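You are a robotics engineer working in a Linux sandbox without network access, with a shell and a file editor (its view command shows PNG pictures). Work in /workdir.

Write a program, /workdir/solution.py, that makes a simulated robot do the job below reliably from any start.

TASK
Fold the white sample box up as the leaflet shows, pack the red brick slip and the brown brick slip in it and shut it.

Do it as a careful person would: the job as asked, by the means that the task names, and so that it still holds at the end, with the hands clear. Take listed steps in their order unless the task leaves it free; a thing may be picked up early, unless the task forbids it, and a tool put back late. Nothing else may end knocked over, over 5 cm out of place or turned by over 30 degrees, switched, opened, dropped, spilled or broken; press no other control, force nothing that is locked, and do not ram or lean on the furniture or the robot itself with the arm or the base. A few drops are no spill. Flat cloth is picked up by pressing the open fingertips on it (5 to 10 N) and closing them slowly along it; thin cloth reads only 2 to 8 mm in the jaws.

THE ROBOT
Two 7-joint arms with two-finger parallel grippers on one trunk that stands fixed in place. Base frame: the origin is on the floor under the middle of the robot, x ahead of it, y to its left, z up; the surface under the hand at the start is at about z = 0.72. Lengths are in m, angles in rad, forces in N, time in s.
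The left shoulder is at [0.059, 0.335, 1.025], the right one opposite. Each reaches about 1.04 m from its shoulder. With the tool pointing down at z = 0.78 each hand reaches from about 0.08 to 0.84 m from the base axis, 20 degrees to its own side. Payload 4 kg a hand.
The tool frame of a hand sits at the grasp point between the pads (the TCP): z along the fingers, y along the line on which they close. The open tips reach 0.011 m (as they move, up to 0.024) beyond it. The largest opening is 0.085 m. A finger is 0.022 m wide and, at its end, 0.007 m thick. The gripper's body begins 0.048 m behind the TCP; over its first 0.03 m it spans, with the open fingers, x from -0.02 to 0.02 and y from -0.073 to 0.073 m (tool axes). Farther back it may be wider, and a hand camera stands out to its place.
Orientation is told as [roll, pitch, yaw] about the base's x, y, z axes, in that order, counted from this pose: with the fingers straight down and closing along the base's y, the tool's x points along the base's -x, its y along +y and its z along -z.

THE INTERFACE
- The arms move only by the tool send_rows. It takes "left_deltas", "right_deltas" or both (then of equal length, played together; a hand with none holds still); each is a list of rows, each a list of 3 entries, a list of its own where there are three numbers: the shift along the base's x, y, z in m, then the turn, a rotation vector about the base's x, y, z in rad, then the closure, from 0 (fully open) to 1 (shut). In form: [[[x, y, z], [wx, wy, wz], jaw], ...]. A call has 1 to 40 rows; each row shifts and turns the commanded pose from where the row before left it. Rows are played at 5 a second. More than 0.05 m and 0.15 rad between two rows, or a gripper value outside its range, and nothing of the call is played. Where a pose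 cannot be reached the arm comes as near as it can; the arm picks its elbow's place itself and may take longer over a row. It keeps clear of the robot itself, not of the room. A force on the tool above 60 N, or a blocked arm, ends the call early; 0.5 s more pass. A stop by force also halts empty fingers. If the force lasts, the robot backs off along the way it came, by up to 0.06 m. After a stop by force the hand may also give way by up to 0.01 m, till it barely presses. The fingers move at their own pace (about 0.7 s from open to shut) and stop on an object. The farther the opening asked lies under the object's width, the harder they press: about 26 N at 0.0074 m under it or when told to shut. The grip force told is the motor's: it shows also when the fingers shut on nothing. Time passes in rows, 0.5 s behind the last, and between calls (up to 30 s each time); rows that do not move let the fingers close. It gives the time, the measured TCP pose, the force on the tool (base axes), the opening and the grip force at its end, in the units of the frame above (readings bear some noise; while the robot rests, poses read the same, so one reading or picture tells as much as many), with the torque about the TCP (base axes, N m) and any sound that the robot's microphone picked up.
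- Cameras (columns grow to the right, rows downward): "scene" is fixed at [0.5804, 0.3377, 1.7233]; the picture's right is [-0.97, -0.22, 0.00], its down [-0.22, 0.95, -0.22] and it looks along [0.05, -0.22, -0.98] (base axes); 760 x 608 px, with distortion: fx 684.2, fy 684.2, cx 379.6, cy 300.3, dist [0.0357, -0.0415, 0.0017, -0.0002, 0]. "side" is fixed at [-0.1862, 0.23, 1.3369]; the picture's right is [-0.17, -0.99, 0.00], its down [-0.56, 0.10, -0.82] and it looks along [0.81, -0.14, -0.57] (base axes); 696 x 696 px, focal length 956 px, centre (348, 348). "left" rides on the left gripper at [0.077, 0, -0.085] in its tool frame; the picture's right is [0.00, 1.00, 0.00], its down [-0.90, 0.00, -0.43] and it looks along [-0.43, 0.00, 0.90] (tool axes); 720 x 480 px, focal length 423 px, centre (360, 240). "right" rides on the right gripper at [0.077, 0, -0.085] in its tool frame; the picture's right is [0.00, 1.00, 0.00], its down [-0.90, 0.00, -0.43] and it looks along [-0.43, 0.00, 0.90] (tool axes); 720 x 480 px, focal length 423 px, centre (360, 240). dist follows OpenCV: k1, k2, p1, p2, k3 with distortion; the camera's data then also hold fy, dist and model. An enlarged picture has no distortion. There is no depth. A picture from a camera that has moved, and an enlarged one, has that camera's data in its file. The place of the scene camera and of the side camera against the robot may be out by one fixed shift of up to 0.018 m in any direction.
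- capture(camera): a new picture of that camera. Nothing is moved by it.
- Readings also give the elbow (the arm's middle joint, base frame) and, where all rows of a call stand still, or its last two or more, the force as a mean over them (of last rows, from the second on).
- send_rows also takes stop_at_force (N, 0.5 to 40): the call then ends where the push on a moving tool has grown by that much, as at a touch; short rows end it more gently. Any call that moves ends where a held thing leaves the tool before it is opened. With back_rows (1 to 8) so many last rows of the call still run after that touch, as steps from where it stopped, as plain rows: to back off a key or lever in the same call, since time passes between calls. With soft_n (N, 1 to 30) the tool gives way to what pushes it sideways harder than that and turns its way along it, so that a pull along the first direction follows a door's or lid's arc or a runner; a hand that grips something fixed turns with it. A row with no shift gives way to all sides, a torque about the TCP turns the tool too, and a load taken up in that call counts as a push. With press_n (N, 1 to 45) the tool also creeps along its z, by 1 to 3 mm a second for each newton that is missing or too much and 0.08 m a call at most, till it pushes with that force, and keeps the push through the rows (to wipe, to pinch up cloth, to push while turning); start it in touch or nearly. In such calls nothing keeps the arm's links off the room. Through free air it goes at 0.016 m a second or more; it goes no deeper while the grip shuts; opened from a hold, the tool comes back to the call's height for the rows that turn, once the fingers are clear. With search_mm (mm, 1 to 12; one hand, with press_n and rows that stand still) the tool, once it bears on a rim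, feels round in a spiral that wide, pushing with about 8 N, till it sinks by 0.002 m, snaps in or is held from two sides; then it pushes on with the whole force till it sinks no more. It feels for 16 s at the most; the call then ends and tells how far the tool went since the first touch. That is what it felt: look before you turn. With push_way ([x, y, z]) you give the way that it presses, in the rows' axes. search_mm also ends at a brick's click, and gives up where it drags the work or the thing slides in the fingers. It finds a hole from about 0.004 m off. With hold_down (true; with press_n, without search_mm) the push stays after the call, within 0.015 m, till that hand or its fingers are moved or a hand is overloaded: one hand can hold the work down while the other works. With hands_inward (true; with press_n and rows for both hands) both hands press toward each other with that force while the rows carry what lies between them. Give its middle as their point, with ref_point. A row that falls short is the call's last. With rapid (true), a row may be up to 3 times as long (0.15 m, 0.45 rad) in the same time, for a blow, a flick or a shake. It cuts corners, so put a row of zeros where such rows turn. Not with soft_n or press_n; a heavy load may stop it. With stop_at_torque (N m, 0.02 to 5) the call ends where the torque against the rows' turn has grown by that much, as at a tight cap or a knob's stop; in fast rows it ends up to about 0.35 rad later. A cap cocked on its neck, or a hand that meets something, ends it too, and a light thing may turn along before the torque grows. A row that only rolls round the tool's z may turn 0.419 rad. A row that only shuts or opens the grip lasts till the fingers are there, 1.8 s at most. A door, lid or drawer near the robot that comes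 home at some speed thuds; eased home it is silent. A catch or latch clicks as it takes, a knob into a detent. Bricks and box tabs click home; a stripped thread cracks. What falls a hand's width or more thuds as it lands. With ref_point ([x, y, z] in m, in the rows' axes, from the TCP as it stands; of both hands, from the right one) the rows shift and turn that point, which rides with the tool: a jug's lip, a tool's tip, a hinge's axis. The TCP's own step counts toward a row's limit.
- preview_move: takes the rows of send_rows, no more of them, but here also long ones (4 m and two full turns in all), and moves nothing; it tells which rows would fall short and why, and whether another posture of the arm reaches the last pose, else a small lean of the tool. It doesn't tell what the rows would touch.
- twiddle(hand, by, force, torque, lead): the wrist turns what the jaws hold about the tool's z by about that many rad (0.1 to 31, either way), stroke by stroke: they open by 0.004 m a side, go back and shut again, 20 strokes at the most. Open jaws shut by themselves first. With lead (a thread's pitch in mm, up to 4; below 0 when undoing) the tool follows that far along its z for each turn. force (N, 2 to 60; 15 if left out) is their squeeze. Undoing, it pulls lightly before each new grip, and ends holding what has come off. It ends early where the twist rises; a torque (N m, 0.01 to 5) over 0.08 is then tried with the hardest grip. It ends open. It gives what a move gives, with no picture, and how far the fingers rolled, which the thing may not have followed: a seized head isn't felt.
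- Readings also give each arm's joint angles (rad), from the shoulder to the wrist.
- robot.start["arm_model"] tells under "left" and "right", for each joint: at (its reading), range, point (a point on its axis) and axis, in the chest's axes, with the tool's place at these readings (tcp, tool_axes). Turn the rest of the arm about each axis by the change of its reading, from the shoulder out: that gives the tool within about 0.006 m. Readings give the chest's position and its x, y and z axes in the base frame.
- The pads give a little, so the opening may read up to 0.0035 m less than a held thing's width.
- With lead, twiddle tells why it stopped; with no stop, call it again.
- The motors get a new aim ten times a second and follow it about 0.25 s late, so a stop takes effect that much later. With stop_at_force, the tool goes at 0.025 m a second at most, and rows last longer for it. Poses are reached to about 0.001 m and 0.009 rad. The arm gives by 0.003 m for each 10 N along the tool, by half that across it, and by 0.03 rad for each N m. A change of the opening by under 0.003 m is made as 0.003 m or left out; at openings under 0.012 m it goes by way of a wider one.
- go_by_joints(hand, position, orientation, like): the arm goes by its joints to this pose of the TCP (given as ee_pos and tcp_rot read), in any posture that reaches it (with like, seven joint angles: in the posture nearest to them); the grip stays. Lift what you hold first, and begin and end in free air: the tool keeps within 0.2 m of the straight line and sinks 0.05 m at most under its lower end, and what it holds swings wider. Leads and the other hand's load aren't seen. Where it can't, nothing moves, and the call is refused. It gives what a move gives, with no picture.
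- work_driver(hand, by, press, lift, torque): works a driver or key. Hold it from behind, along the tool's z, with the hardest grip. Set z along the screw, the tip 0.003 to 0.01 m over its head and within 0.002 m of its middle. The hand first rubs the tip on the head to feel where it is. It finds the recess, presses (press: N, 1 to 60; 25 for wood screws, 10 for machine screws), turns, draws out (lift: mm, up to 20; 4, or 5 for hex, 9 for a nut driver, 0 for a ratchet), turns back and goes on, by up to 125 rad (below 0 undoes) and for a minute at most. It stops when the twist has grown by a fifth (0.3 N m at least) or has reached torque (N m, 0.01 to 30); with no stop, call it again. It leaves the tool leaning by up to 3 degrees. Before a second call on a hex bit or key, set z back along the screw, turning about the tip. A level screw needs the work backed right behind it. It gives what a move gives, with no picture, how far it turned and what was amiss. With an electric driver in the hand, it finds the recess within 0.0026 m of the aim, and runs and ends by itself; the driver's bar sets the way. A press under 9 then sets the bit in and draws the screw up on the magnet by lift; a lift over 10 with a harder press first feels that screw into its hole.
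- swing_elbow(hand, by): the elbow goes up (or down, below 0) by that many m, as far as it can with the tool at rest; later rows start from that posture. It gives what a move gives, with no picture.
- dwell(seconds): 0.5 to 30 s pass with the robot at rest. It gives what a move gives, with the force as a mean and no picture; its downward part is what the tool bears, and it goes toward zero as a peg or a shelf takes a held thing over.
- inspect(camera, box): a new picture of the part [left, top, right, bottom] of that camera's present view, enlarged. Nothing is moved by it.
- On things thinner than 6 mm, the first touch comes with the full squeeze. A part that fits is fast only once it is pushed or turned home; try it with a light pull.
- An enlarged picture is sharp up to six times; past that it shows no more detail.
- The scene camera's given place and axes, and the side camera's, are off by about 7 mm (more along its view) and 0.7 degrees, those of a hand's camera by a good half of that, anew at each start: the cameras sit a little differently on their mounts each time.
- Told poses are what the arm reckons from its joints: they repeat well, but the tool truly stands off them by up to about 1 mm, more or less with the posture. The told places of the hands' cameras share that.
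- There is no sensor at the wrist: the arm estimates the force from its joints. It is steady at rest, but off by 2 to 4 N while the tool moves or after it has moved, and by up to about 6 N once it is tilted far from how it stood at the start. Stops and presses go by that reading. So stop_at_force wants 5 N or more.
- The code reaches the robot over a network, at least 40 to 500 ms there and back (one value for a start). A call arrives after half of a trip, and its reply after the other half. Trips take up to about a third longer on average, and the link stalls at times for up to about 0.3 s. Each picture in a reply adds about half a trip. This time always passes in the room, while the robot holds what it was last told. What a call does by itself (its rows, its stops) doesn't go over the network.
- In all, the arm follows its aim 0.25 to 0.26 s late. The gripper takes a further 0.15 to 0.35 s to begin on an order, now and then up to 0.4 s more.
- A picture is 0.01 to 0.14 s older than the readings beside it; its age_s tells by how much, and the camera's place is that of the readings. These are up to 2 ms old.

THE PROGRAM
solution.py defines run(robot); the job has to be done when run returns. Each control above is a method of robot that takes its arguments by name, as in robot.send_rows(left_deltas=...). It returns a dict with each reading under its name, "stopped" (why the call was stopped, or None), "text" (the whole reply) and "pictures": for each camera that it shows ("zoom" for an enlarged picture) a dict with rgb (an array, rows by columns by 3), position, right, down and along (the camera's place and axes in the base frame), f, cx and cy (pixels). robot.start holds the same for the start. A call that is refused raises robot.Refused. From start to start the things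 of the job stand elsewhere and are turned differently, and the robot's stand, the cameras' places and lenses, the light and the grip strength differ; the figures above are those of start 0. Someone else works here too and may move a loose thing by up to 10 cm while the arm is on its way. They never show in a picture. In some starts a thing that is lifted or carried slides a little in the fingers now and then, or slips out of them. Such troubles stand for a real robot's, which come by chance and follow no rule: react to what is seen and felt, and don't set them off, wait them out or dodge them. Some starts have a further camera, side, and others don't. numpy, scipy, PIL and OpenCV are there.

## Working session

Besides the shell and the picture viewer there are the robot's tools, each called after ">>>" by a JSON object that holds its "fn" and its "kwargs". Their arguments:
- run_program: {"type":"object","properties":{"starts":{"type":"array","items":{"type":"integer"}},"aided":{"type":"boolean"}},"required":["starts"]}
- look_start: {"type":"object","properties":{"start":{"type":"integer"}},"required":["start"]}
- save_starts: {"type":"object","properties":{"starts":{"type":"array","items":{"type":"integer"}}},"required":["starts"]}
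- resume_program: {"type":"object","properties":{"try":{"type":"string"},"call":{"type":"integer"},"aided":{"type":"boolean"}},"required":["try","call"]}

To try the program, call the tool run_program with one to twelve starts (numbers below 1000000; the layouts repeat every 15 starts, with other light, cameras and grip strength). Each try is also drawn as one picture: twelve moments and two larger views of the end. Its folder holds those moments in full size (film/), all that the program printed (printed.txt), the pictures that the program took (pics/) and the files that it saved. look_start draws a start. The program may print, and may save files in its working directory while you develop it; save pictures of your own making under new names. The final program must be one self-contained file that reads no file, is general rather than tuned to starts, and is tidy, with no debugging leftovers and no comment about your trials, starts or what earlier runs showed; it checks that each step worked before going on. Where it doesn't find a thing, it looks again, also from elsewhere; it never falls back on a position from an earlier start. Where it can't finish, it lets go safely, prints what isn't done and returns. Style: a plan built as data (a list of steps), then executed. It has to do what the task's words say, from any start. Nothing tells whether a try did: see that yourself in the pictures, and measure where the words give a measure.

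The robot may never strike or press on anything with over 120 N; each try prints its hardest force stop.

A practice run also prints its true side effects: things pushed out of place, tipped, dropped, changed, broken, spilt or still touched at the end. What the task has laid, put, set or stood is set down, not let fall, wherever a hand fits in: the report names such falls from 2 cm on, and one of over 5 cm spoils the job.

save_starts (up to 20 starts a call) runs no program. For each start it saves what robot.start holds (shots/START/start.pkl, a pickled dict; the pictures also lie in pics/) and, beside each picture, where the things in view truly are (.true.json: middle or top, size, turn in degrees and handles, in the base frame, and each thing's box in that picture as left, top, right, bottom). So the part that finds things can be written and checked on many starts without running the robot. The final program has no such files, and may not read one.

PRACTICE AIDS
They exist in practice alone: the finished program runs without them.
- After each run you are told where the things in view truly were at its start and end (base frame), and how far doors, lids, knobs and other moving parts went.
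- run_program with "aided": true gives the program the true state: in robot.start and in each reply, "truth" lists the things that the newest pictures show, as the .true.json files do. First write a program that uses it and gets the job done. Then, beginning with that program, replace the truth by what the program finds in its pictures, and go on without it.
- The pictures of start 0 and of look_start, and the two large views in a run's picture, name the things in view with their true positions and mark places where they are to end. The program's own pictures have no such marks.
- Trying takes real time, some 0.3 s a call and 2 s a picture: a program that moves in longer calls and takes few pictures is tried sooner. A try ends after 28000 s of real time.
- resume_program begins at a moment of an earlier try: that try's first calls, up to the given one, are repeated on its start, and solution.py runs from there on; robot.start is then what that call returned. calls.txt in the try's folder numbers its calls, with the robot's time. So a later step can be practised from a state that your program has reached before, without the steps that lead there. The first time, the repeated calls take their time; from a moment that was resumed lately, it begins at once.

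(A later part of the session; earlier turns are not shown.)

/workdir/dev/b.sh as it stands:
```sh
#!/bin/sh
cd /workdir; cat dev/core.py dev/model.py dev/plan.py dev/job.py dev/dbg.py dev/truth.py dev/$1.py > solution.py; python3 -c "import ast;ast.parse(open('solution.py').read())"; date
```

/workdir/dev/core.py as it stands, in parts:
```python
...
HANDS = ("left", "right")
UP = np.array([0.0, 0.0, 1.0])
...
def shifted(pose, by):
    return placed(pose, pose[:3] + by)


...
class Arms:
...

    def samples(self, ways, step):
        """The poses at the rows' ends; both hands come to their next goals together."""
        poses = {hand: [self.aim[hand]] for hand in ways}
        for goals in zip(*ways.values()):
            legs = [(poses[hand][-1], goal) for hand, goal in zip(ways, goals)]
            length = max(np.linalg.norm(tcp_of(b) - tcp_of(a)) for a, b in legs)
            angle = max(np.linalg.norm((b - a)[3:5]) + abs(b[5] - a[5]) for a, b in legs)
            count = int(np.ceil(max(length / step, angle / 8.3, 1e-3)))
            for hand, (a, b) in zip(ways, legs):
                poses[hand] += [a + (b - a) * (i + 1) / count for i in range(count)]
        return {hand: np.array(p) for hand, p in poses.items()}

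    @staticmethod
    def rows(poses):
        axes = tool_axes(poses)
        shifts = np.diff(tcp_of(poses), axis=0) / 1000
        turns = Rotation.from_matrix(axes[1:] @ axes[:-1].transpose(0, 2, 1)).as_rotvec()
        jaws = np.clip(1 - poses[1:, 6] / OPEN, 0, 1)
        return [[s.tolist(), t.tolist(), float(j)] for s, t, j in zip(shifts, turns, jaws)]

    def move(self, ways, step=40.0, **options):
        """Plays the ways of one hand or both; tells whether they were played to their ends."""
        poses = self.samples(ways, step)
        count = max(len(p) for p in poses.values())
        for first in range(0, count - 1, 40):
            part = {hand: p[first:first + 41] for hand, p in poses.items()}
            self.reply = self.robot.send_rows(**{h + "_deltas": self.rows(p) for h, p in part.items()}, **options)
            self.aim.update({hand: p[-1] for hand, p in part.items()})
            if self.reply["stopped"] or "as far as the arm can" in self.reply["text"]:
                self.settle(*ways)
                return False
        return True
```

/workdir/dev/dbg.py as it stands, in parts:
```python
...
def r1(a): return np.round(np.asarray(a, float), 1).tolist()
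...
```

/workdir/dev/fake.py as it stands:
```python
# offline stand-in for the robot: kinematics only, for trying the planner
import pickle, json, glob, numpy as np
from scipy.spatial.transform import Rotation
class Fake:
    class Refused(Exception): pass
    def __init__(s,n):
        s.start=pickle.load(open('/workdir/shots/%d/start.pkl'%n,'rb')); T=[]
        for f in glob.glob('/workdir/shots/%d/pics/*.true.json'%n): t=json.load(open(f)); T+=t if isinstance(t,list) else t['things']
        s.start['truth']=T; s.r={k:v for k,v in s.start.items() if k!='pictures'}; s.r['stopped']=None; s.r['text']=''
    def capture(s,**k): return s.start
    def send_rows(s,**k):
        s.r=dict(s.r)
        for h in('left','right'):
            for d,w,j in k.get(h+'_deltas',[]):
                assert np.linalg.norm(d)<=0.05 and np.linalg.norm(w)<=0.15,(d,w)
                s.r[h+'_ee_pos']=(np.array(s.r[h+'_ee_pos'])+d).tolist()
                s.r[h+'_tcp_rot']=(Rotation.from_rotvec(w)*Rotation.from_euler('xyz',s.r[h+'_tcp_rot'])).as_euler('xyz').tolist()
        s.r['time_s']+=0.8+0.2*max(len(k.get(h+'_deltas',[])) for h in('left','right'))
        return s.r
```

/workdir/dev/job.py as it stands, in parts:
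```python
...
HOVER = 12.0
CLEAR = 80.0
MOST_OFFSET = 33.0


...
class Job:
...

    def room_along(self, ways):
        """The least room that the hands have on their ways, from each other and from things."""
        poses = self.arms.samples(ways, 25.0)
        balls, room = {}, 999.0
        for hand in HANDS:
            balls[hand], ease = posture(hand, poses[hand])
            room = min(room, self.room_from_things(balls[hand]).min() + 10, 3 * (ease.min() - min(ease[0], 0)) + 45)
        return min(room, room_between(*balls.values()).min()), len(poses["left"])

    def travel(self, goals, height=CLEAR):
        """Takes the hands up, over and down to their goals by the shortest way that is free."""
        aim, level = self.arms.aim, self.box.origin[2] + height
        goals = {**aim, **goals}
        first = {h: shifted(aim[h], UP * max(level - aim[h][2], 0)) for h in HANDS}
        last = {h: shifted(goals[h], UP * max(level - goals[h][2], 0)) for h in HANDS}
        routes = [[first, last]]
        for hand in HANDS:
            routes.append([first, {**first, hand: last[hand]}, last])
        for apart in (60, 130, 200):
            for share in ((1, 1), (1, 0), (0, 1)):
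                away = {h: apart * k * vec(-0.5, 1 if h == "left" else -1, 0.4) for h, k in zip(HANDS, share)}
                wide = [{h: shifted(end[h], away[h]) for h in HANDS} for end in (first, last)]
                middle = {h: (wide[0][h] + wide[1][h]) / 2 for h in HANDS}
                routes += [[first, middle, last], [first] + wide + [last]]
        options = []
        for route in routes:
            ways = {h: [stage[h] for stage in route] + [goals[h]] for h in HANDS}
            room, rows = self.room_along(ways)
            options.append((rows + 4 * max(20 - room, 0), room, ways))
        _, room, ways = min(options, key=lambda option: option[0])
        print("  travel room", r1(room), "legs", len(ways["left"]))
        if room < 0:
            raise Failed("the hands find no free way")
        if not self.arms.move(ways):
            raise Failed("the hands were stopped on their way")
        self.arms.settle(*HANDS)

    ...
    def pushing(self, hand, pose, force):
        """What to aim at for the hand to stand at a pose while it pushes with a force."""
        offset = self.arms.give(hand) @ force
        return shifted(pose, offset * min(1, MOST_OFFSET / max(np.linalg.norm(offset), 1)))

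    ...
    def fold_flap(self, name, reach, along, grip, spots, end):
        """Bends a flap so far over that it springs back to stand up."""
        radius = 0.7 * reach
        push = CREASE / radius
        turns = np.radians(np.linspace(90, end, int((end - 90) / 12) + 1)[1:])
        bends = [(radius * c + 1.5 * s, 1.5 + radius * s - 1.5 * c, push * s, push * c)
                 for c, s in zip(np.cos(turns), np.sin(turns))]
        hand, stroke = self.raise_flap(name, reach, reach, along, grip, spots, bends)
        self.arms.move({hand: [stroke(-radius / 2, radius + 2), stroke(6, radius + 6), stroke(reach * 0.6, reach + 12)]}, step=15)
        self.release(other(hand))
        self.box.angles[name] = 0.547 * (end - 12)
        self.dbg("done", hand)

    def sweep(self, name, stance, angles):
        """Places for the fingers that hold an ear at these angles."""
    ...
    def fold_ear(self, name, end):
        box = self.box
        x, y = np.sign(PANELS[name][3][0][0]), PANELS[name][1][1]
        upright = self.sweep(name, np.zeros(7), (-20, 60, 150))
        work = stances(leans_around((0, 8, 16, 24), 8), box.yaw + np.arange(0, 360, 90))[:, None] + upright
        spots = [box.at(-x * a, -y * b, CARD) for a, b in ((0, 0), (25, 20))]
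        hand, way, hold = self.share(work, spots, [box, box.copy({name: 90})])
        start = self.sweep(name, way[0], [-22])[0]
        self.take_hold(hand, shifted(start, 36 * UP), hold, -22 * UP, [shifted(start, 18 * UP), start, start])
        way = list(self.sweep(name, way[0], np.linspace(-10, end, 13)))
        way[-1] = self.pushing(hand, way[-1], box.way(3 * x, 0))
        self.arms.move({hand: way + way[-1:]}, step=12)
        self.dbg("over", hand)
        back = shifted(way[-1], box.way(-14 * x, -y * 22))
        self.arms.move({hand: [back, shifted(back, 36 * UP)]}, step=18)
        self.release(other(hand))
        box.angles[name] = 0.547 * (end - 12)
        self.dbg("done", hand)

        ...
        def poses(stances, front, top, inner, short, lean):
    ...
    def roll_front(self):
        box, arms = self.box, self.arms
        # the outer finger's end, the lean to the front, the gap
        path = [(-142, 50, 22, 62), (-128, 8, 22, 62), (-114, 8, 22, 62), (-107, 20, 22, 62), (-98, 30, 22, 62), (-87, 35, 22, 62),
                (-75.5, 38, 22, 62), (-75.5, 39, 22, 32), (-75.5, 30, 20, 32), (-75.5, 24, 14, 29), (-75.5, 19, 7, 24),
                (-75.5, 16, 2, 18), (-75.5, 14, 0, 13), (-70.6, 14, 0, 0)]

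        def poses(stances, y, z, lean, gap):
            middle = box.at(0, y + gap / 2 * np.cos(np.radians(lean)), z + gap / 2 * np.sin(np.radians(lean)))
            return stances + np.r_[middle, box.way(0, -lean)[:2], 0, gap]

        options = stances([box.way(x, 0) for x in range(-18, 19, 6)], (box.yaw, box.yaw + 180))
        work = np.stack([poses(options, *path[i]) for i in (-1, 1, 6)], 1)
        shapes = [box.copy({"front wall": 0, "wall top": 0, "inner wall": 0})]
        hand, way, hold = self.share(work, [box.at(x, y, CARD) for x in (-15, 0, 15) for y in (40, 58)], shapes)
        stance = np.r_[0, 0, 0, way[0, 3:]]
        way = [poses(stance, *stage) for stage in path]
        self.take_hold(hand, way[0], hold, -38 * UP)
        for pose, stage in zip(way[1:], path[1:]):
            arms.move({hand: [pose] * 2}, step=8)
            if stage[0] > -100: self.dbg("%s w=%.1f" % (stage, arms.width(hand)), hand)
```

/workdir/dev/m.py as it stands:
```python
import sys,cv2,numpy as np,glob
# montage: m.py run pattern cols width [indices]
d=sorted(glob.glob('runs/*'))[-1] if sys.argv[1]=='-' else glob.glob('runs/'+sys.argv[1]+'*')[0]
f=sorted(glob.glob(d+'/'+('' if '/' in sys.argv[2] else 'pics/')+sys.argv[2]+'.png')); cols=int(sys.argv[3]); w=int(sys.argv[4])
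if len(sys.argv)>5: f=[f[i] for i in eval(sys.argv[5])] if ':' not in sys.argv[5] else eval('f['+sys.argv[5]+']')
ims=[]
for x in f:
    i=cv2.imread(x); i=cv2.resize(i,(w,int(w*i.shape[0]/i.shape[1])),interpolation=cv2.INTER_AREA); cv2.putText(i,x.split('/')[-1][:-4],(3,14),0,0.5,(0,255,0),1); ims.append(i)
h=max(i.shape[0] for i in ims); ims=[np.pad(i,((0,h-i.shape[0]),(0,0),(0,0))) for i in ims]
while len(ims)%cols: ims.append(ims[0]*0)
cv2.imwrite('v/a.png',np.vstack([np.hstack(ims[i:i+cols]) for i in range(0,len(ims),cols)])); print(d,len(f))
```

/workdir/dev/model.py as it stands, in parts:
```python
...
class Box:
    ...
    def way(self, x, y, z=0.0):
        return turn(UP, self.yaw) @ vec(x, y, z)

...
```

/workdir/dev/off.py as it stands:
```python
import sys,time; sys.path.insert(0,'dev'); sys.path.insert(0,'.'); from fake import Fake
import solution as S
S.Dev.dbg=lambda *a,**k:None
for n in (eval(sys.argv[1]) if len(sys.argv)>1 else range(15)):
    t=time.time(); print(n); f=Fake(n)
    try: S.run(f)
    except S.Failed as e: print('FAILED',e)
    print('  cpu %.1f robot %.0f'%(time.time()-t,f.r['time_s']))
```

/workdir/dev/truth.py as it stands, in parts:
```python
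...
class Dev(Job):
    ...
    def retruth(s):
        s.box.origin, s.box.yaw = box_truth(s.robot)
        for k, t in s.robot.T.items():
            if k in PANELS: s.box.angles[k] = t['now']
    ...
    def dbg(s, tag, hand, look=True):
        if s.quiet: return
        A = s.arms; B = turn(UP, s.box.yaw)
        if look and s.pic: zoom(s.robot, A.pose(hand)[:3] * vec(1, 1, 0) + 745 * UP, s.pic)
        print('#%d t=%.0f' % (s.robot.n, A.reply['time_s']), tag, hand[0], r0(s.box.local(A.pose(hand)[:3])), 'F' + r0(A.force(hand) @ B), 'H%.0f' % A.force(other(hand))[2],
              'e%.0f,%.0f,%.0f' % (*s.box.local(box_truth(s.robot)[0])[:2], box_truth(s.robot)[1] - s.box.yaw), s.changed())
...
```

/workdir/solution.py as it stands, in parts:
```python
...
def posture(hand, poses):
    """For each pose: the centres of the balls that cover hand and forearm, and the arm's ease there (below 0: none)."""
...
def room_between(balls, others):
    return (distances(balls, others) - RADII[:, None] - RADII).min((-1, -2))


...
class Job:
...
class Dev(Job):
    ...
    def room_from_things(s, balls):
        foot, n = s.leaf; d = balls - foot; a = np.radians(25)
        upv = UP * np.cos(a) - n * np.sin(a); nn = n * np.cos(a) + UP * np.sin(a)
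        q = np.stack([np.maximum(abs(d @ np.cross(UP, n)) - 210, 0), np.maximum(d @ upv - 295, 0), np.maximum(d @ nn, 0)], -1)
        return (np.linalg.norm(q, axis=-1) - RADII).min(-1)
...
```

>>> {"fn": "resume_program", "kwargs": {"try": "029_start0", "call": 51, "aided": true}}

```text
start 0: the program ran to its end; ended at 146 s after 26 calls; force stops 0; side effects: samples is still touched; samples roll is still touched; samples inner is still touched; picture: runs/031_start0/film.png
truly, at the start (base frame, m): white sample box middle [0.588, 0.101, 0.721], turned -33.0 degrees; red brick slip middle [0.321, 0.01, 0.73], turned -124.0 degrees; white sample box inside top [0.589, 0.103, 0.723], turned -33.0 degrees; brown brick slip middle [0.49, -0.16, 0.73], turned 125.0 degrees; white sample box inner wall middle [0.512, -0.016, 0.721], turned to 0.0 degrees (shut 90.0, open 0.0); white sample box wall top middle [0.525, 0.003, 0.721], turned to 0.0 degrees (shut 90.0, open 0.0); white sample box right front ear middle [0.621, -0.033, 0.721], turned to 0.0 degrees (shut 90.0, open 0.0); white sample box front wall middle [0.537, 0.022, 0.721], turned to -0.0 degrees (shut 90.0, open 0.0); white sample box left front ear middle [0.452, 0.076, 0.721], turned to 0.0 degrees (shut 90.0, open 0.0); white sample box right side middle [0.673, 0.046, 0.721], turned to 0.0 degrees (shut 90.0, open 0.0); white sample box left back ear middle [0.554, 0.234, 0.721], turned to 0.0 degrees (shut 90.0, open 0.0); white sample box left side middle [0.503, 0.156, 0.721], turned to 0.0 degrees (shut 90.0, open 0.0); white sample box left lid wing middle [0.612, 0.306, 0.721], turned to 0.0 degrees (shut 90.0, open 0.0); white sample box back wall middle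 [0.639, 0.18, 0.721], turned to -0.0 degrees (shut 90.0, open 0.0); leaflet middle [0.879, -0.05, 0.853], turned -144.0 degrees; white sample box lid middle [0.687, 0.254, 0.721], turned to 0.0 degrees (shut 90.0, open 0.0)
truly, at the end (base frame, m): white sample box middle [0.588, 0.104, 0.721], turned -34.0 degrees; red brick slip middle [0.321, 0.01, 0.73], turned -124.0 degrees; white sample box inside top [0.589, 0.105, 0.723], turned -34.0 degrees; brown brick slip middle [0.49, -0.16, 0.73], turned 125.0 degrees; white sample box inner wall middle [0.552, 0.05, 0.771], turned to 85.9 degrees (shut 90.0, open 0.0); white sample box wall top middle [0.542, 0.035, 0.763], turned to 0.6 degrees (shut 90.0, open 0.0); white sample box front wall middle [0.544, 0.039, 0.741], turned to 78.4 degrees (shut 90.0, open 0.0); white sample box back wall middle [0.641, 0.181, 0.721], turned to 0.4 degrees (shut 90.0, open 0.0); white sample box right back ear middle [0.687, 0.125, 0.748], turned to 82.5 degrees (shut 90.0, open 0.0); white sample box right front ear middle [0.604, 0.007, 0.749], turned to 88.5 degrees (shut 90.0, open 0.0); white sample box left front ear middle [0.492, 0.083, 0.749], turned to 89.4 degrees (shut 90.0, open 0.0); white sample box left back ear middle [0.572, 0.203, 0.748], turned to 83.0 degrees (shut 90.0, open 0.0); white sample box right side middle [0.662, 0.053, 0.739], turned to 65.8 degrees (shut 90.0, open 0.0); white sample box left side middle [0.514, 0.154, 0.739], turned to 65.2 degrees (shut 90.0, open 0.0); white sample box lid middle [0.691, 0.254, 0.722], turned to -0.2 degrees (shut 90.0, open 0.0); white sample box right lid wing middle [0.768, 0.205, 0.722], turned to -0.0 degrees (shut 90.0, open 0.0)
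truly, parts that move: white sample box inner wall turns from 90 (shut) to 0 (open) degrees: 0 at the start, 0 to 87.6 on the way, 85.9 at the end; white sample box wall top turns from 90 (shut) to 0 (open) degrees: 0 at the start, -8.5 to 4.9 on the way, 0.6 at the end; white sample box right front ear turns from 90 (shut) to 0 (open) degrees: 0 at the start, 0 to 102.1 on the way, 88.5 at the end; white sample box front wall turns from 90 (shut) to 0 (open) degrees: -0 at the start, -0 to 89.5 on the way, 78.4 at the end; white sample box left front ear turns from 90 (shut) to 0 (open) degrees: 0 at the start, 0 to 102.8 on the way, 89.4 at the end; white sample box right side turns from 90 (shut) to 0 (open) degrees: 0 at the start, 0 to 65.8 on the way, 65.8 at the end; white sample box left back ear turns from 90 (shut) to 0 (open) degrees: 0 at the start, 0 to 83 on the way, 83 at the end; white sample box left side turns from 90 (shut) to 0 (open) degrees: 0 at the start, 0 to 65.2 on the way, 65.2 at the end
  share right [0.0, -70.6, 14.0] [5.0, -3.4, -34.0, 0.0] hold [15.0, 58.0, 5.7] [10.4, 6.0, 0.0, 0.0] room 36.5
  travel room 66.7 legs 3
#8 t=134 (-98, 30, 22, 62) w=63.1 r [0,-72,40] F[-1,-4,-0] H35 e-1,0,0 fw=50 iw=75 lbe=83 lfe=91 ls=64 rbe=83 rfe=85 rs=63 wt=5
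#10 t=135 (-87, 35, 22, 62) w=62.7 r [0,-61,47] F[-1,-6,1] H36 e-1,0,0 fw=66
#12 t=136 (-75.5, 38, 22, 62) w=62.7 r [0,-49,49] F[-1,-6,1] H36 e-1,0,0 fw=85 iw=71 lfe=93 rfe=94 wt=4
#14 t=138 (-75.5, 39, 22, 32) w=39.2 r [-1,-64,45] F[0,-3,2] H36 e-1,0,0 fw=79 iw=87 lfe=91 rbe=82 rfe=87 rs=64 wt=-7
#16 t=139 (-75.5, 30, 20, 32) w=38.7 r [-1,-62,44] F[-2,-7,16] H35 e-1,0,0 fw=82 iw=88 rfe=88 wt=-8
#18 t=140 (-75.5, 24, 14, 29) w=39.2 r [0,-58,42] F[-1,-4,22] H35 e-1,0,0 fw=87 iw=87 lfe=99 rfe=98
#20 t=142 (-75.5, 19, 7, 24) w=38.7 r [-1,-56,40] F[-3,-1,27] H35 e-1,0,0 fw=90 iw=86 lfe=103 rfe=102 rs=65 wt=-6
#22 t=143 (-75.5, 16, 2, 18) w=37.6 r [0,-61,31] F[-1,0,22] H36 e-1,0,0 fw=83 iw=84 lfe=95 ls=65 rfe=94 wt=0
#24 t=144 (-75.5, 14, 0, 13) w=37.6 r [0,-62,31] F[-1,1,24] H36 e-1,0,0 fw=82 lfe=94
#26 t=145 (-70.6, 14, 0, 0) w=37.2 r [0,-65,30] F[-1,0,23] H36 e-1,0,0 fw=78 iw=86 lfe=90 rfe=89 rs=66
```

```bash
cd /workdir; python3 dev/m.py - '*zoom' 6 260 1:
```

```text
runs/031_start0 10
```

View /workdir/v/a.png

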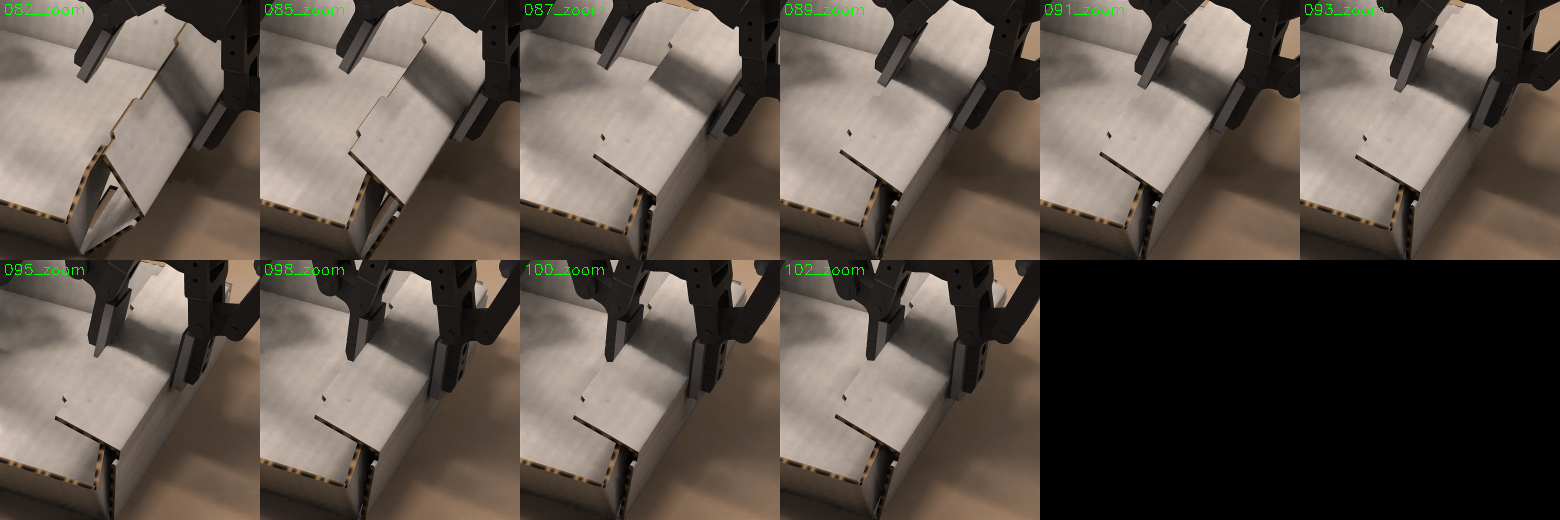

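```bash
cd /workdir; python3 - <<'E'
s=open('/workdir/dev/job.py').read()
i=s.index("        path = [(-142, 50"); j=s.index("        def poses(stances, y, z")
s=s[:i]+'''        path = [(-142, 50, 18, 62, 0, 0), (-128, 8, 18, 62, 0, 0), (-115, 8, 18, 62, 3, 3), (-108, 20, 20, 62, 4, 5),
                (-98, 29, 25, 62, 6, 4), (-87, 34, 32, 62, 7, 2), (-75, 36, 38, 62, 9, 0), (-75, 36, 38, 33, 7, -3),
                (-75, 29, 30, 30, 3, -12), (-75.5, 24, 20, 29, 0, -13), (-75.5, 19, 9, 24, 0, -12),
                (-75.5, 16, 2, 18, 0, -8), (-75.5, 14, 0, 13, 0, -5), (-70.6, 14, 0, 0, 0, -5)]

'''+s[j:]
s=s.replace("def poses(stances, y, z, lean, gap):","def poses(stances, y, z, lean, gap, *_):")
s=s.replace("            arms.move({hand: [pose] * 2}, step=8)\n","            arms.move({hand: [self.pushing(hand, pose, box.way(0, *stage[4:]))] * 2}, step=8)\n")
s=s.replace("if stage[0] > -100: self.dbg(\"%s w=%.1f\" % (stage,","if stage[0] > -80: self.dbg(\"%s w=%.1f\" % (stage[:4],")
s=s.replace("for x in range(-18, 19, 6)], (box.yaw","for x in range(-24, 25, 6)], (box.yaw")
open('/workdir/dev/job.py','w').write(s)
E
dev/b.sh e5; python3 dev/off.py "range(15)" | grep -v "cpu\|travel" | cut -c1-150 | paste - - 
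```

```text
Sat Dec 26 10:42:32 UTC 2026
0	  share right [0.0, -70.6, 14.0] [5.0, -3.3, 147.0, 0.0] hold [-15.0, 58.0, 5.7] [0.0, 12.0, -60.0, 0.0] room 36.2
1	  share left [0.0, -70.6, 14.0] [0.0, 0.0, -76.0, 0.0] hold [15.0, 58.0, 7.1] [11.0, -19.1, 120.0, 0.0] room 32.3
2	  share right [-0.0, -70.6, 14.0] [0.0, 0.0, 107.0, 0.0] hold [0.0, 58.0, 7.9] [11.0, 19.1, 90.0, 0.0] room 36.1
3	  share left [-0.0, -70.6, 14.0] [-3.0, 5.2, -60.0, 0.0] hold [15.0, 40.0, 7.9] [11.0, -19.1, -30.0, 0.0] room 27.2
4	  share left [0.0, -70.6, 14.0] [-7.2, 9.6, -53.0, 0.0] hold [15.0, 40.0, 7.9] [11.0, -19.1, -30.0, 0.0] room 28.3
5	  share right [-0.0, -70.6, 14.0] [-2.7, 5.3, 117.0, 0.0] hold [15.0, 58.0, 7.1] [11.0, 19.1, -120.0, 0.0] room 36.6
6	  share right [-0.0, -70.6, 14.0] [8.9, -8.0, 138.0, 0.0] hold [-15.0, 58.0, 5.7] [0.0, 12.0, -60.0, 0.0] room 40.9
7	  share right [-0.0, -70.6, 14.0] [0.0, 0.0, 162.0, 0.0] hold [0.0, 58.0, 5.4] [6.0, 10.4, -60.0, 0.0] room 35.3
8	  share right [-0.0, -70.6, 14.0] [-2.2, 5.6, 112.0, 0.0] hold [15.0, 58.0, 7.1] [11.0, 19.1, -120.0, 0.0] room 38.8
9	  share right [0.0, -70.6, 14.0] [16.4, -17.6, -47.0, 0.0] hold [-15.0, 58.0, 4.5] [10.4, 6.0, -60.0, 0.0] room 36.2
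10	  share right [-0.0, -70.6, 14.0] [-4.7, 11.0, 113.0, 0.0] hold [-0.0, 58.0, 7.1] [11.0, 19.1, -120.0, 0.0] room 36.1
11	  share right [-0.0, -70.6, 14.0] [0.0, 0.0, 108.0, 0.0] hold [15.0, 58.0, 7.1] [11.0, 19.1, -120.0, 0.0] room 36.0
12	  share right [-0.0, -70.6, 14.0] [8.9, -8.0, -42.0, 0.0] hold [-15.0, 58.0, 5.7] [0.0, 12.0, -60.0, 0.0] room 41.7
13	  share right [-0.0, -70.6, 14.0] [0.0, 0.0, 83.0, 0.0] hold [0.0, 58.0, 7.1] [11.0, 19.1, -120.0, 0.0] room 36.0
14	  share right [-0.0, -70.6, 14.0] [-3.7, 4.7, 128.0, 0.0] hold [-15.0, 58.0, 5.7] [6.0, 10.4, 90.0, 0.0] room 39.5
```

```bash
cd /workdir; sed -i 's/box.way(0, \*stage\[4:\]))\] \* 2}, step=8)/box.way(0, *stage[4:]))] * 2}, step=3 if stage[3] < 50 else 8)/; s/, 62, /, 58, /g' dev/job.py; dev/b.sh e5; python3 dev/off.py "[0]"
```

```text
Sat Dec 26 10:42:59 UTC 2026
0
  share right [0.0, -70.6, 14.0] [5.0, -3.3, 147.0, 0.0] hold [-15.0, 58.0, 5.7] [0.0, 12.0, -60.0, 0.0] room 36.2
  travel room 45.0 legs 3
  cpu 0.4 robot 27
```

>>> {"fn": "resume_program", "kwargs": {"try": "029_start0", "call": 51, "aided": true}}

```text
start 0: the program ran to its end; ended at 156 s after 24 calls; force stops 0; side effects: samples is still touched; samples inner is still touched; picture: runs/032_start0/film.png
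truly, at the start (base frame, m): white sample box middle [0.588, 0.101, 0.721], turned -33.0 degrees; red brick slip middle [0.321, 0.01, 0.73], turned -124.0 degrees; white sample box inside top [0.589, 0.103, 0.723], turned -33.0 degrees; brown brick slip middle [0.49, -0.16, 0.73], turned 125.0 degrees; white sample box inner wall middle [0.512, -0.016, 0.721], turned to 0.0 degrees (shut 90.0, open 0.0); white sample box wall top middle [0.525, 0.003, 0.721], turned to 0.0 degrees (shut 90.0, open 0.0); white sample box right front ear middle [0.621, -0.033, 0.721], turned to 0.0 degrees (shut 90.0, open 0.0); white sample box front wall middle [0.537, 0.022, 0.721], turned to -0.0 degrees (shut 90.0, open 0.0); white sample box left front ear middle [0.452, 0.076, 0.721], turned to 0.0 degrees (shut 90.0, open 0.0); white sample box right side middle [0.673, 0.046, 0.721], turned to 0.0 degrees (shut 90.0, open 0.0); white sample box left back ear middle [0.554, 0.234, 0.721], turned to 0.0 degrees (shut 90.0, open 0.0); white sample box left side middle [0.503, 0.156, 0.721], turned to 0.0 degrees (shut 90.0, open 0.0); white sample box left lid wing middle [0.612, 0.306, 0.721], turned to 0.0 degrees (shut 90.0, open 0.0); white sample box back wall middle [0.639, 0.18, 0.721], turned to -0.0 degrees (shut 90.0, open 0.0); leaflet middle [0.879, -0.05, 0.853], turned -144.0 degrees; white sample box lid middle [0.687, 0.254, 0.721], turned to 0.0 degrees (shut 90.0, open 0.0)
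truly, at the end (base frame, m): white sample box middle [0.594, 0.11, 0.721], turned -34.0 degrees; red brick slip middle [0.321, 0.01, 0.73], turned -124.0 degrees; white sample box inside top [0.595, 0.111, 0.723], turned -34.0 degrees; brown brick slip middle [0.49, -0.16, 0.73], turned 125.0 degrees; white sample box inner wall middle [0.567, 0.068, 0.768], turned to 75.4 degrees (shut 90.0, open 0.0); white sample box wall top middle [0.556, 0.052, 0.764], turned to 6.2 degrees (shut 90.0, open 0.0); white sample box back wall middle [0.646, 0.188, 0.721], turned to 0.0 degrees (shut 90.0, open 0.0); white sample box front wall middle [0.554, 0.049, 0.741], turned to 95.3 degrees (shut 90.0, open 0.0); white sample box right back ear middle [0.691, 0.134, 0.747], turned to 82.4 degrees (shut 90.0, open 0.0); white sample box right front ear middle [0.614, 0.02, 0.747], turned to 106.5 degrees (shut 90.0, open 0.0); white sample box left back ear middle [0.579, 0.208, 0.747], turned to 82.8 degrees (shut 90.0, open 0.0); white sample box left front ear middle [0.505, 0.094, 0.747], turned to 108.9 degrees (shut 90.0, open 0.0); white sample box right side middle [0.667, 0.061, 0.74], turned to 71.9 degrees (shut 90.0, open 0.0); white sample box left side middle [0.521, 0.158, 0.74], turned to 71.4 degrees (shut 90.0, open 0.0); white sample box lid middle [0.695, 0.262, 0.722], turned to -0.0 degrees (shut 90.0, open 0.0); white sample box right lid wing middle [0.773, 0.213, 0.722], turned to 0.0 degrees (shut 90.0, open 0.0)
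truly, parts that move: white sample box inner wall turns from 90 (shut) to 0 (open) degrees: 0 at the start, 0 to 76.2 on the way, 75.4 at the end; white sample box wall top turns from 90 (shut) to 0 (open) degrees: 0 at the start, 0 to 9.5 on the way, 6.2 at the end; white sample box right front ear turns from 90 (shut) to 0 (open) degrees: 0 at the start, 0 to 122.3 on the way, 106.5 at the end; white sample box front wall turns from 90 (shut) to 0 (open) degrees: -0 at the start, -0 to 99.5 on the way, 95.3 at the end; white sample box left front ear turns from 90 (shut) to 0 (open) degrees: 0 at the start, 0 to 122.2 on the way, 108.9 at the end; white sample box right side turns from 90 (shut) to 0 (open) degrees: 0 at the start, 0 to 72.1 on the way, 71.9 at the end; white sample box left back ear turns from 90 (shut) to 0 (open) degrees: 0 at the start, 0 to 83 on the way, 82.8 at the end; white sample box left side turns from 90 (shut) to 0 (open) degrees: 0 at the start, 0 to 71.8 on the way, 71.4 at the end
  share right [0.0, -70.6, 14.0] [9.9, -6.7, -34.0, 0.0] hold [15.0, 58.0, 4.5] [-6.0, 10.4, 30.0, 0.0] room 36.4
  travel room 66.0 legs 3
#10 t=136 (-75, 36, 38, 58) w=59.2 r [2,-49,57] F[1,-6,0] H34 e-1,2,0 fw=94 iw=65 lbe=83 lfe=105 ls=64 rbe=83 rfe=105 rs=64 wt=3
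#12 t=138 (-75, 36, 38, 33) w=34.1 r [0,-59,48] F[2,-1,5] H34 e-1,2,0 ls=65 rs=65
#14 t=140 (-75, 29, 30, 30) w=31.9 r [1,-56,46] F[-1,1,22] H34 e-1,2,0 fw=98 iw=68 lfe=112 ls=67 rbe=82 rfe=112 rs=66
  [15 send_rows] stopped in row 4 (right hand): the held thing left the tool; the commanded pose is now the measured one
  STOPPED stopped in row 4 (right hand): the held thing left the tool; the commanded pose is now the measured one
#16 t=141 (-75.5, 24, 20, 29) w=29.7 r [1,-54,47] F[-1,-2,5] H3 e0,2,0 iw=69 lfe=115 ls=68 rfe=116 rs=68 wt=6
#18 t=144 (-75.5, 19, 9, 24) w=27.9 r [2,-52,46] F[0,-3,48] H3 e-0,3,0 fw=100 iw=71 lfe=122 ls=71 rfe=122 rs=71 wt=10
  [19 send_rows] stopped in row 2 (right hand): the arm was blocked; the commanded pose is now the measured one
  STOPPED stopped in row 2 (right hand): the arm was blocked; the commanded pose is now the measured one
#20 t=146 (-75.5, 16, 2, 18) w=18.7 r [4,-51,50] F[1,-5,7] H2 e1,8,0 fw=98 iw=75 lfe=121 rfe=121 wt=8
  [21 send_rows] stopped in row 16 (right hand): the arm was blocked; the commanded pose is now the measured one
  STOPPED stopped in row 16 (right hand): the arm was blocked; the commanded pose is now the measured one
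#22 t=151 (-75.5, 14, 0, 13) w=12.3 r [5,-51,50] F[1,-4,5] H1 e1,10,0 fw=97 iw=76 lfe=118 ls=72 rfe=118 rs=72 wt=7
  [23 send_rows] stopped in row 17 (right hand): the arm was blocked; the commanded pose is now the measured one
  STOPPED stopped in row 17 (right hand): the arm was blocked; the commanded pose is now the measured one
#24 t=155 (-70.6, 14, 0, 0) w=0.0 r [6,-53,52] F[1,-3,4] H1 e1,10,0 fw=95 iw=75 lfe=109 ls=71 rfe=106 wt=6
```

```bash
cd /workdir; python3 dev/m.py - '*zoom' 4 330 1:
```

```text
runs/032_start0 8
```

View /workdir/v/a.png

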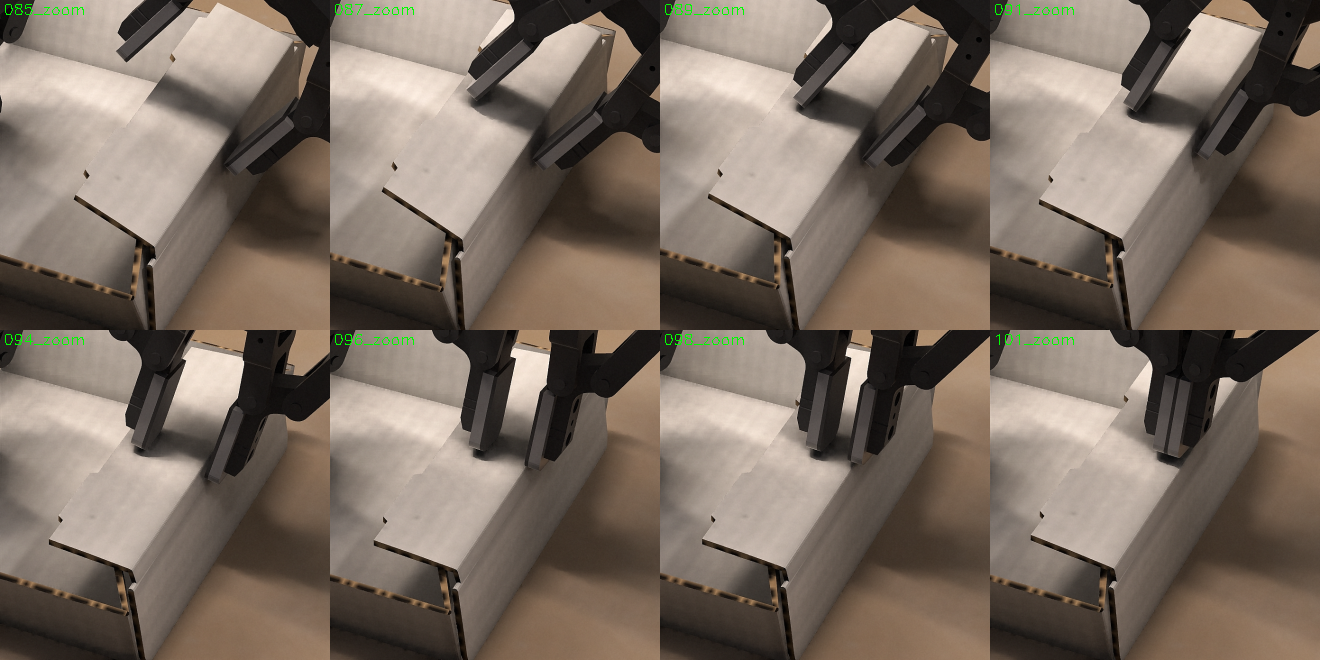

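```bash
cd /workdir
python3 - <<'E'
s=open('/workdir/dev/job.py').read()
s=s.replace("bends = [(radius * c + 1.5 * s, 1.5 + radius * s - 1.5 * c, push * s, push * c)","bends = [(radius * c + 1.5 * s, 1.5 + radius * s - 1.5 * c, push * s * (1.4 if c < -0.8 else 1), push * c * (1.4 if c < -0.8 else 1))")
s=s.replace("(-20, 60, 150))","(-55, 60, 150))").replace("self.sweep(name, way[0], [-22])[0]","self.sweep(name, way[0], [box.angles[name] - 22])[0]").replace("np.linspace(-10, end, 13)","np.linspace(box.angles[name] - 10, end, 15)")
s=s.replace("        way[-1] = self.pushing(hand, way[-1], box.way(3 * x, 0))\n","")
open('/workdir/dev/job.py','w').write(s)
E
cat > dev/e2.py <<'E'
def run(robot):
    J = Dev(robot); J.pic = 80
    for name, k, end in (('left side', -1, 160), ('right side', 1, 170)):
        J.fold_flap(name, 39.5, (0, 0), 21, [(-k * x, 0) for x in (0, 25)], end)
    J.retruth()
    for name, end in (('right back ear', 166), ('right front ear', 150), ('left front ear', 150), ('left back ear', 166)):
        J.fold_ear(name, end); J.retruth()
E
dev/b.sh e2; python3 dev/off.py "[0]"
```

```text
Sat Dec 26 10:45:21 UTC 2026
0
  share left [-140.0, 0.0, 2.0] [10.6, 18.2, -33.0, 0.0] hold [25.0, -0.0, 9.9] [-0.0, -32.0, -60.0, 0.0] room 33.8
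  travel room 45.0 legs 3
  share right [140.0, -0.0, 2.0] [-5.7, -10.6, -33.0, 0.0] hold [-25.0, 0.0, 9.9] [0.0, 32.0, 120.0, 0.0] room 33.7
  travel room 26.0 legs 3
FAILED the hands find no room
  cpu 1.0 robot 45
```

```bash
cd /workdir; sed -i 's/^S.Dev.dbg=.*/S.Dev.dbg=lambda *a,**k:None; S.Dev.retruth=lambda s:None/' dev/off.py; python3 dev/off.py "[0]"
```

```text
0
  share left [-140.0, 0.0, 2.0] [10.6, 18.2, -33.0, 0.0] hold [25.0, -0.0, 9.9] [-0.0, -32.0, -60.0, 0.0] room 33.8
  travel room 45.0 legs 3
  share right [140.0, -0.0, 2.0] [-5.7, -10.6, -33.0, 0.0] hold [-25.0, 0.0, 9.9] [0.0, 32.0, 120.0, 0.0] room 33.7
  travel room 26.0 legs 3
  share left [114.8, 66.9, 11.0] [0.0, 16.0, 57.0, 0.0] hold [-25.0, -20.0, 4.5] [-6.0, -10.4, -30.0, 0.0] room 35.0
  travel room 43.4 legs 4
  share right [113.6, -68.6, 11.0] [0.0, 0.0, -33.0, 0.0] hold [-25.0, 20.0, 7.1] [11.0, 19.1, 60.0, 0.0] room 40.3
  travel room -8.1 legs 3
FAILED the hands find no free way
  cpu 1.7 robot 57
```

```bash
cd /workdir; python3 - <<'E'
s=open('/workdir/dev/job.py').read()
i=s.index("        routes = [[first, last]]"); j=s.index("        print(\"  travel room\"")
s=s[:i]+'''        random = np.random.default_rng(0)

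        def via(hand, share, swerve):
            pose = first[hand] + (last[hand] - first[hand]) * share
            pose[3:5] *= random.choice([0.0, 1.0])
            return shifted(pose, swerve)

        def detours():
            yield []
            for hand in HANDS:
                yield [{**first, hand: last[hand]}]
            for count in range(400):
                size = min(60 + 2 * count, 260)
                swerves = {h: size * random.random() * random.uniform((-1, 0, 0), (0.3, 1, 0.7)) * (1, side, 1)
                           for h, side in zip(HANDS, (1, -1))}
                shares = {h: np.sort(np.clip(random.uniform(-0.5, 1.5, 1 + count % 3), 0, 1)) for h in HANDS}
                yield [{h: via(h, shares[h][i], swerves[h]) for h in HANDS} for i in range(1 + count % 3)]

        best = (np.inf, -1.0, None)
        wanted = min([ROOM] + [self.room_along({h: [end[h]] for h in HANDS}, end)[0] - 2 for end in (first, last)])
        for count, stages in enumerate(detours()):
            ways = {h: [stage[h] for stage in [first] + stages + [last, goals]] for h in HANDS}
            room, rows = self.room_along(ways, aim)
            best = min(best, (rows + 4 * max(wanted - room, 0), room, ways), key=lambda option: option[0])
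            if best[1] >= wanted and not 2 < count < 60:
                break
        _, room, ways = best
'''+s[j:]
s=s.replace("def room_along(self, ways):","def room_along(self, ways, start):").replace("self.arms.samples(ways, 25.0)","self.arms.samples(start, ways, 25.0)").replace("CLEAR = 80.0\n","CLEAR = 80.0\nROOM = 20.0\n")
s=s.replace('''print("  travel room", r1(room), "legs", len(ways["left"]))''','''if room < 15: print("  travel room", r1(room), "legs", len(ways["left"]))''')
open('/workdir/dev/job.py','w').write(s)
s=open('/workdir/dev/core.py').read()
s=s.replace("    def samples(self, ways, step):","    @staticmethod\n    def samples(start, ways, step):").replace("poses = {hand: [self.aim[hand]] for hand in ways}","poses = {hand: [start[hand]] for hand in ways}").replace("self.samples(ways, step)","self.samples(self.aim, ways, step)")
open('/workdir/dev/core.py','w').write(s)
E
dev/b.sh e2; python3 dev/off.py "range(15)" | grep -v share | tr '\n' ' '
```

```text
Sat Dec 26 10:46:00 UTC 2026
0   travel room -8.1 legs 3 FAILED the hands find no free way   cpu 2.7 robot 57 1   travel room 1.5 legs 4   travel room 3.4 legs 4   cpu 4.4 robot 90 2   travel room 1.0 legs 4   travel room 10.1 legs 4   cpu 2.8 robot 91 3   travel room 3.4 legs 3   travel room 7.0 legs 4   travel room 14.1 legs 5   cpu 5.6 robot 92 4   travel room 2.6 legs 5   travel room 5.1 legs 4   travel room 2.2 legs 4   cpu 5.4 robot 100 5   travel room 2.7 legs 3   travel room 9.2 legs 3   cpu 4.6 robot 94 6   travel room 4.3 legs 3   travel room 10.2 legs 3   travel room 10.9 legs 3   cpu 3.3 robot 94 7   travel room 3.6 legs 4   travel room 8.6 legs 4   cpu 2.4 robot 90 8   travel room 3.6 legs 3   travel room 10.9 legs 3   travel room 7.6 legs 4   cpu 2.9 robot 99 9   travel room -2.1 legs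 4 FAILED the hands find no free way   cpu 2.2 robot 59 10   travel room 3.5 legs 4   travel room -6.5 legs 3 FAILED the hands find no free way   cpu 2.8 robot 59 11   travel room 4.7 legs 3   travel room 8.5 legs 3   travel room 8.1 legs 4   cpu 3.0 robot 98 12   travel room 3.2 legs 4   travel room 0.7 legs 4   travel room 11.4 legs 3   cpu 3.5 robot 92 13   travel room 8.3 legs 5   travel room 9.4 legs 4   travel room 1.3 legs 4   cpu 3.6 robot 89 14   travel room 1.7 legs 4   travel room 14.2 legs 4   travel room -3.4 legs 3 FAILED the hands find no free way   cpu 4.5 robot 79 
```

```bash
cd /workdir; python3 - <<'E'
s=open('/workdir/dev/job.py').read()
i=s.index("        first = {h: shifted(aim[h]"); j=s.index("        random = np.random")
s=s[:i]+'''
        def raised(poses):
            lift = max(level - min(pose[2] for pose in poses.values()), 0)
            return {h: shifted(pose, UP * np.clip(level + 70 - pose[2], 0, lift)) for h, pose in poses.items()}

        first, last = raised(aim), raised(goals)
'''+s[j:]
open('/workdir/dev/job.py','w').write(s)
E
dev/b.sh e2; python3 dev/off.py "range(15)" | grep -v share | tr '\n' ' '
```

```text
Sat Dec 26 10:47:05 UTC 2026
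0   travel room -8.1 legs 3 FAILED the hands find no free way   cpu 1.5 robot 57 1   travel room 1.5 legs 4   travel room 3.4 legs 4   cpu 2.5 robot 90 2   travel room 1.0 legs 4   cpu 1.6 robot 91 3   travel room 2.7 legs 4   travel room 7.0 legs 4   travel room 14.1 legs 5   cpu 2.3 robot 93 4   travel room 13.9 legs 5   travel room 5.1 legs 4   travel room 2.2 legs 3   cpu 2.9 robot 101 5   travel room 2.7 legs 4   travel room 9.1 legs 4   cpu 2.2 robot 95 6   travel room 10.2 legs 4   travel room 10.2 legs 4   cpu 2.9 robot 95 7   travel room 12.1 legs 4   cpu 2.4 robot 90 8   travel room 3.5 legs 4   travel room 12.6 legs 4   cpu 2.2 robot 100 9   travel room -2.1 legs 4 FAILED the hands find no free way   cpu 1.6 robot 59 10   travel room 3.5 legs 4   travel room -6.5 legs 3 FAILED the hands find no free way   cpu 1.7 robot 59 11   travel room 4.4 legs 4   travel room 13.9 legs 4   cpu 1.5 robot 101 12   travel room 6.0 legs 4   travel room 0.7 legs 4   cpu 1.9 robot 93 13   travel room 8.3 legs 5   travel room 10.2 legs 4   travel room 1.3 legs 4   cpu 2.0 robot 89 14   travel room 1.7 legs 4   travel room 14.2 legs 4   travel room -3.4 legs 3 FAILED the hands find no free way   cpu 1.9 robot 79 
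```

```bash
cd /workdir; cat > /tmp/t.py <<'E'
import sys; sys.path.insert(0,'dev'); sys.path.insert(0,'.')
from fake import Fake
import solution as S
from solution import *
S.Dev.dbg=lambda *a,**k:None; S.Dev.retruth=lambda s:None
old=S.Job.travel
def tr(s,goals,**k):
    for tag,e in (('aim',s.arms.aim),('goal',{**s.arms.aim,**goals})):
        b={h:posture(h,e[h]) for h in HANDS}
        print('   ',tag,'between %.0f'%room_between(b['left'][0],b['right'][0]),'ease',[int(b[h][1]) for h in HANDS],'things',[int(s.room_from_things(b[h][0])) for h in HANDS])
    old(s,goals,**k)
S.Job.travel=tr
try: S.run(Fake(int(sys.argv[1])))
except Failed as e: print(e)
E
python3 /tmp/t.py 0 | tail -8; python3 /tmp/t.py 10 | tail -8
```

```text
  share left [114.8, 66.9, 11.0] [0.0, 16.0, 57.0, 0.0] hold [-25.0, -20.0, 4.5] [-6.0, -10.4, -30.0, 0.0] room 35.0
    aim between 63 ease [30, 28] things [202, 62]
    goal between 67 ease [17, 28] things [123, 150]
  share right [113.6, -68.6, 11.0] [0.0, 0.0, -33.0, 0.0] hold [-25.0, 20.0, 7.1] [11.0, 19.1, 60.0, 0.0] room 40.3
    aim between -8 ease [40, 26] things [166, 145]
    goal between 94 ease [46, 36] things [208, 36]
  travel room -8.1 legs 3
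the hands find no free way
  share right [116.3, 64.8, 11.0] [-0.0, -8.0, 23.0, 0.0] hold [-25.0, -20.0, 7.9] [0.0, 22.0, 120.0, 0.0] room 36.1
    aim between 39 ease [47, 20] things [175, 72]
    goal between 84 ease [22, 17] things [186, 42]
  share right [112.1, -70.7, 11.0] [0.0, 0.0, 23.0, 0.0] hold [-25.0, 20.0, 7.9] [0.0, 22.0, 120.0, 0.0] room 32.9
    aim between -7 ease [20, 39] things [182, 108]
    goal between 97 ease [26, 35] things [187, 52]
  travel room -6.5 legs 3
the hands find no free way
```

```bash
cd /workdir; python3 - <<'E'
s=open('/workdir/dev/job.py').read()
s=s.replace("""        upright = self.sweep(name, np.zeros(7), (-55, 60, 150))
""","""        upright = self.sweep(name, np.zeros(7), (-55, 60, 110, end))
        retreat = box.way(-12 * x, 8 * y)
        upright = np.vstack([upright, shifted(upright[-1], retreat + 40 * UP)])
""")
s=s.replace("""        back = shifted(way[-1], box.way(-14 * x, -y * 22))
        self.arms.move({hand: [back, shifted(back, 36 * UP)]}, step=18)""","""        back = shifted(way[-1], retreat)
        self.arms.move({hand: [back, shifted(back, 40 * UP)]}, step=18)""")
s=s.replace("for a, b in ((0, 0), (25, 20))]","for a, b in ((0, 0), (25, 20), (42, 30))]")
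open('/workdir/dev/job.py','w').write(s)
E
dev/b.sh e2; python3 dev/off.py "range(15)" | grep -v share | tr '\n' ' '
```

```text
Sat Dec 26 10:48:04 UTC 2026
0   cpu 3.3 robot 93 1   cpu 3.6 robot 89 2   cpu 2.3 robot 91 3   cpu 4.1 robot 89 4   cpu 4.5 robot 100 5   cpu 3.5 robot 95 6   cpu 4.6 robot 97 7   cpu 3.3 robot 91 8   cpu 3.2 robot 99 9   cpu 4.4 robot 96 10   travel room 3.5 legs 4   cpu 4.7 robot 99 11   cpu 2.9 robot 100 12   cpu 3.5 robot 92 13   cpu 3.4 robot 89 14   cpu 3.0 robot 94 
```

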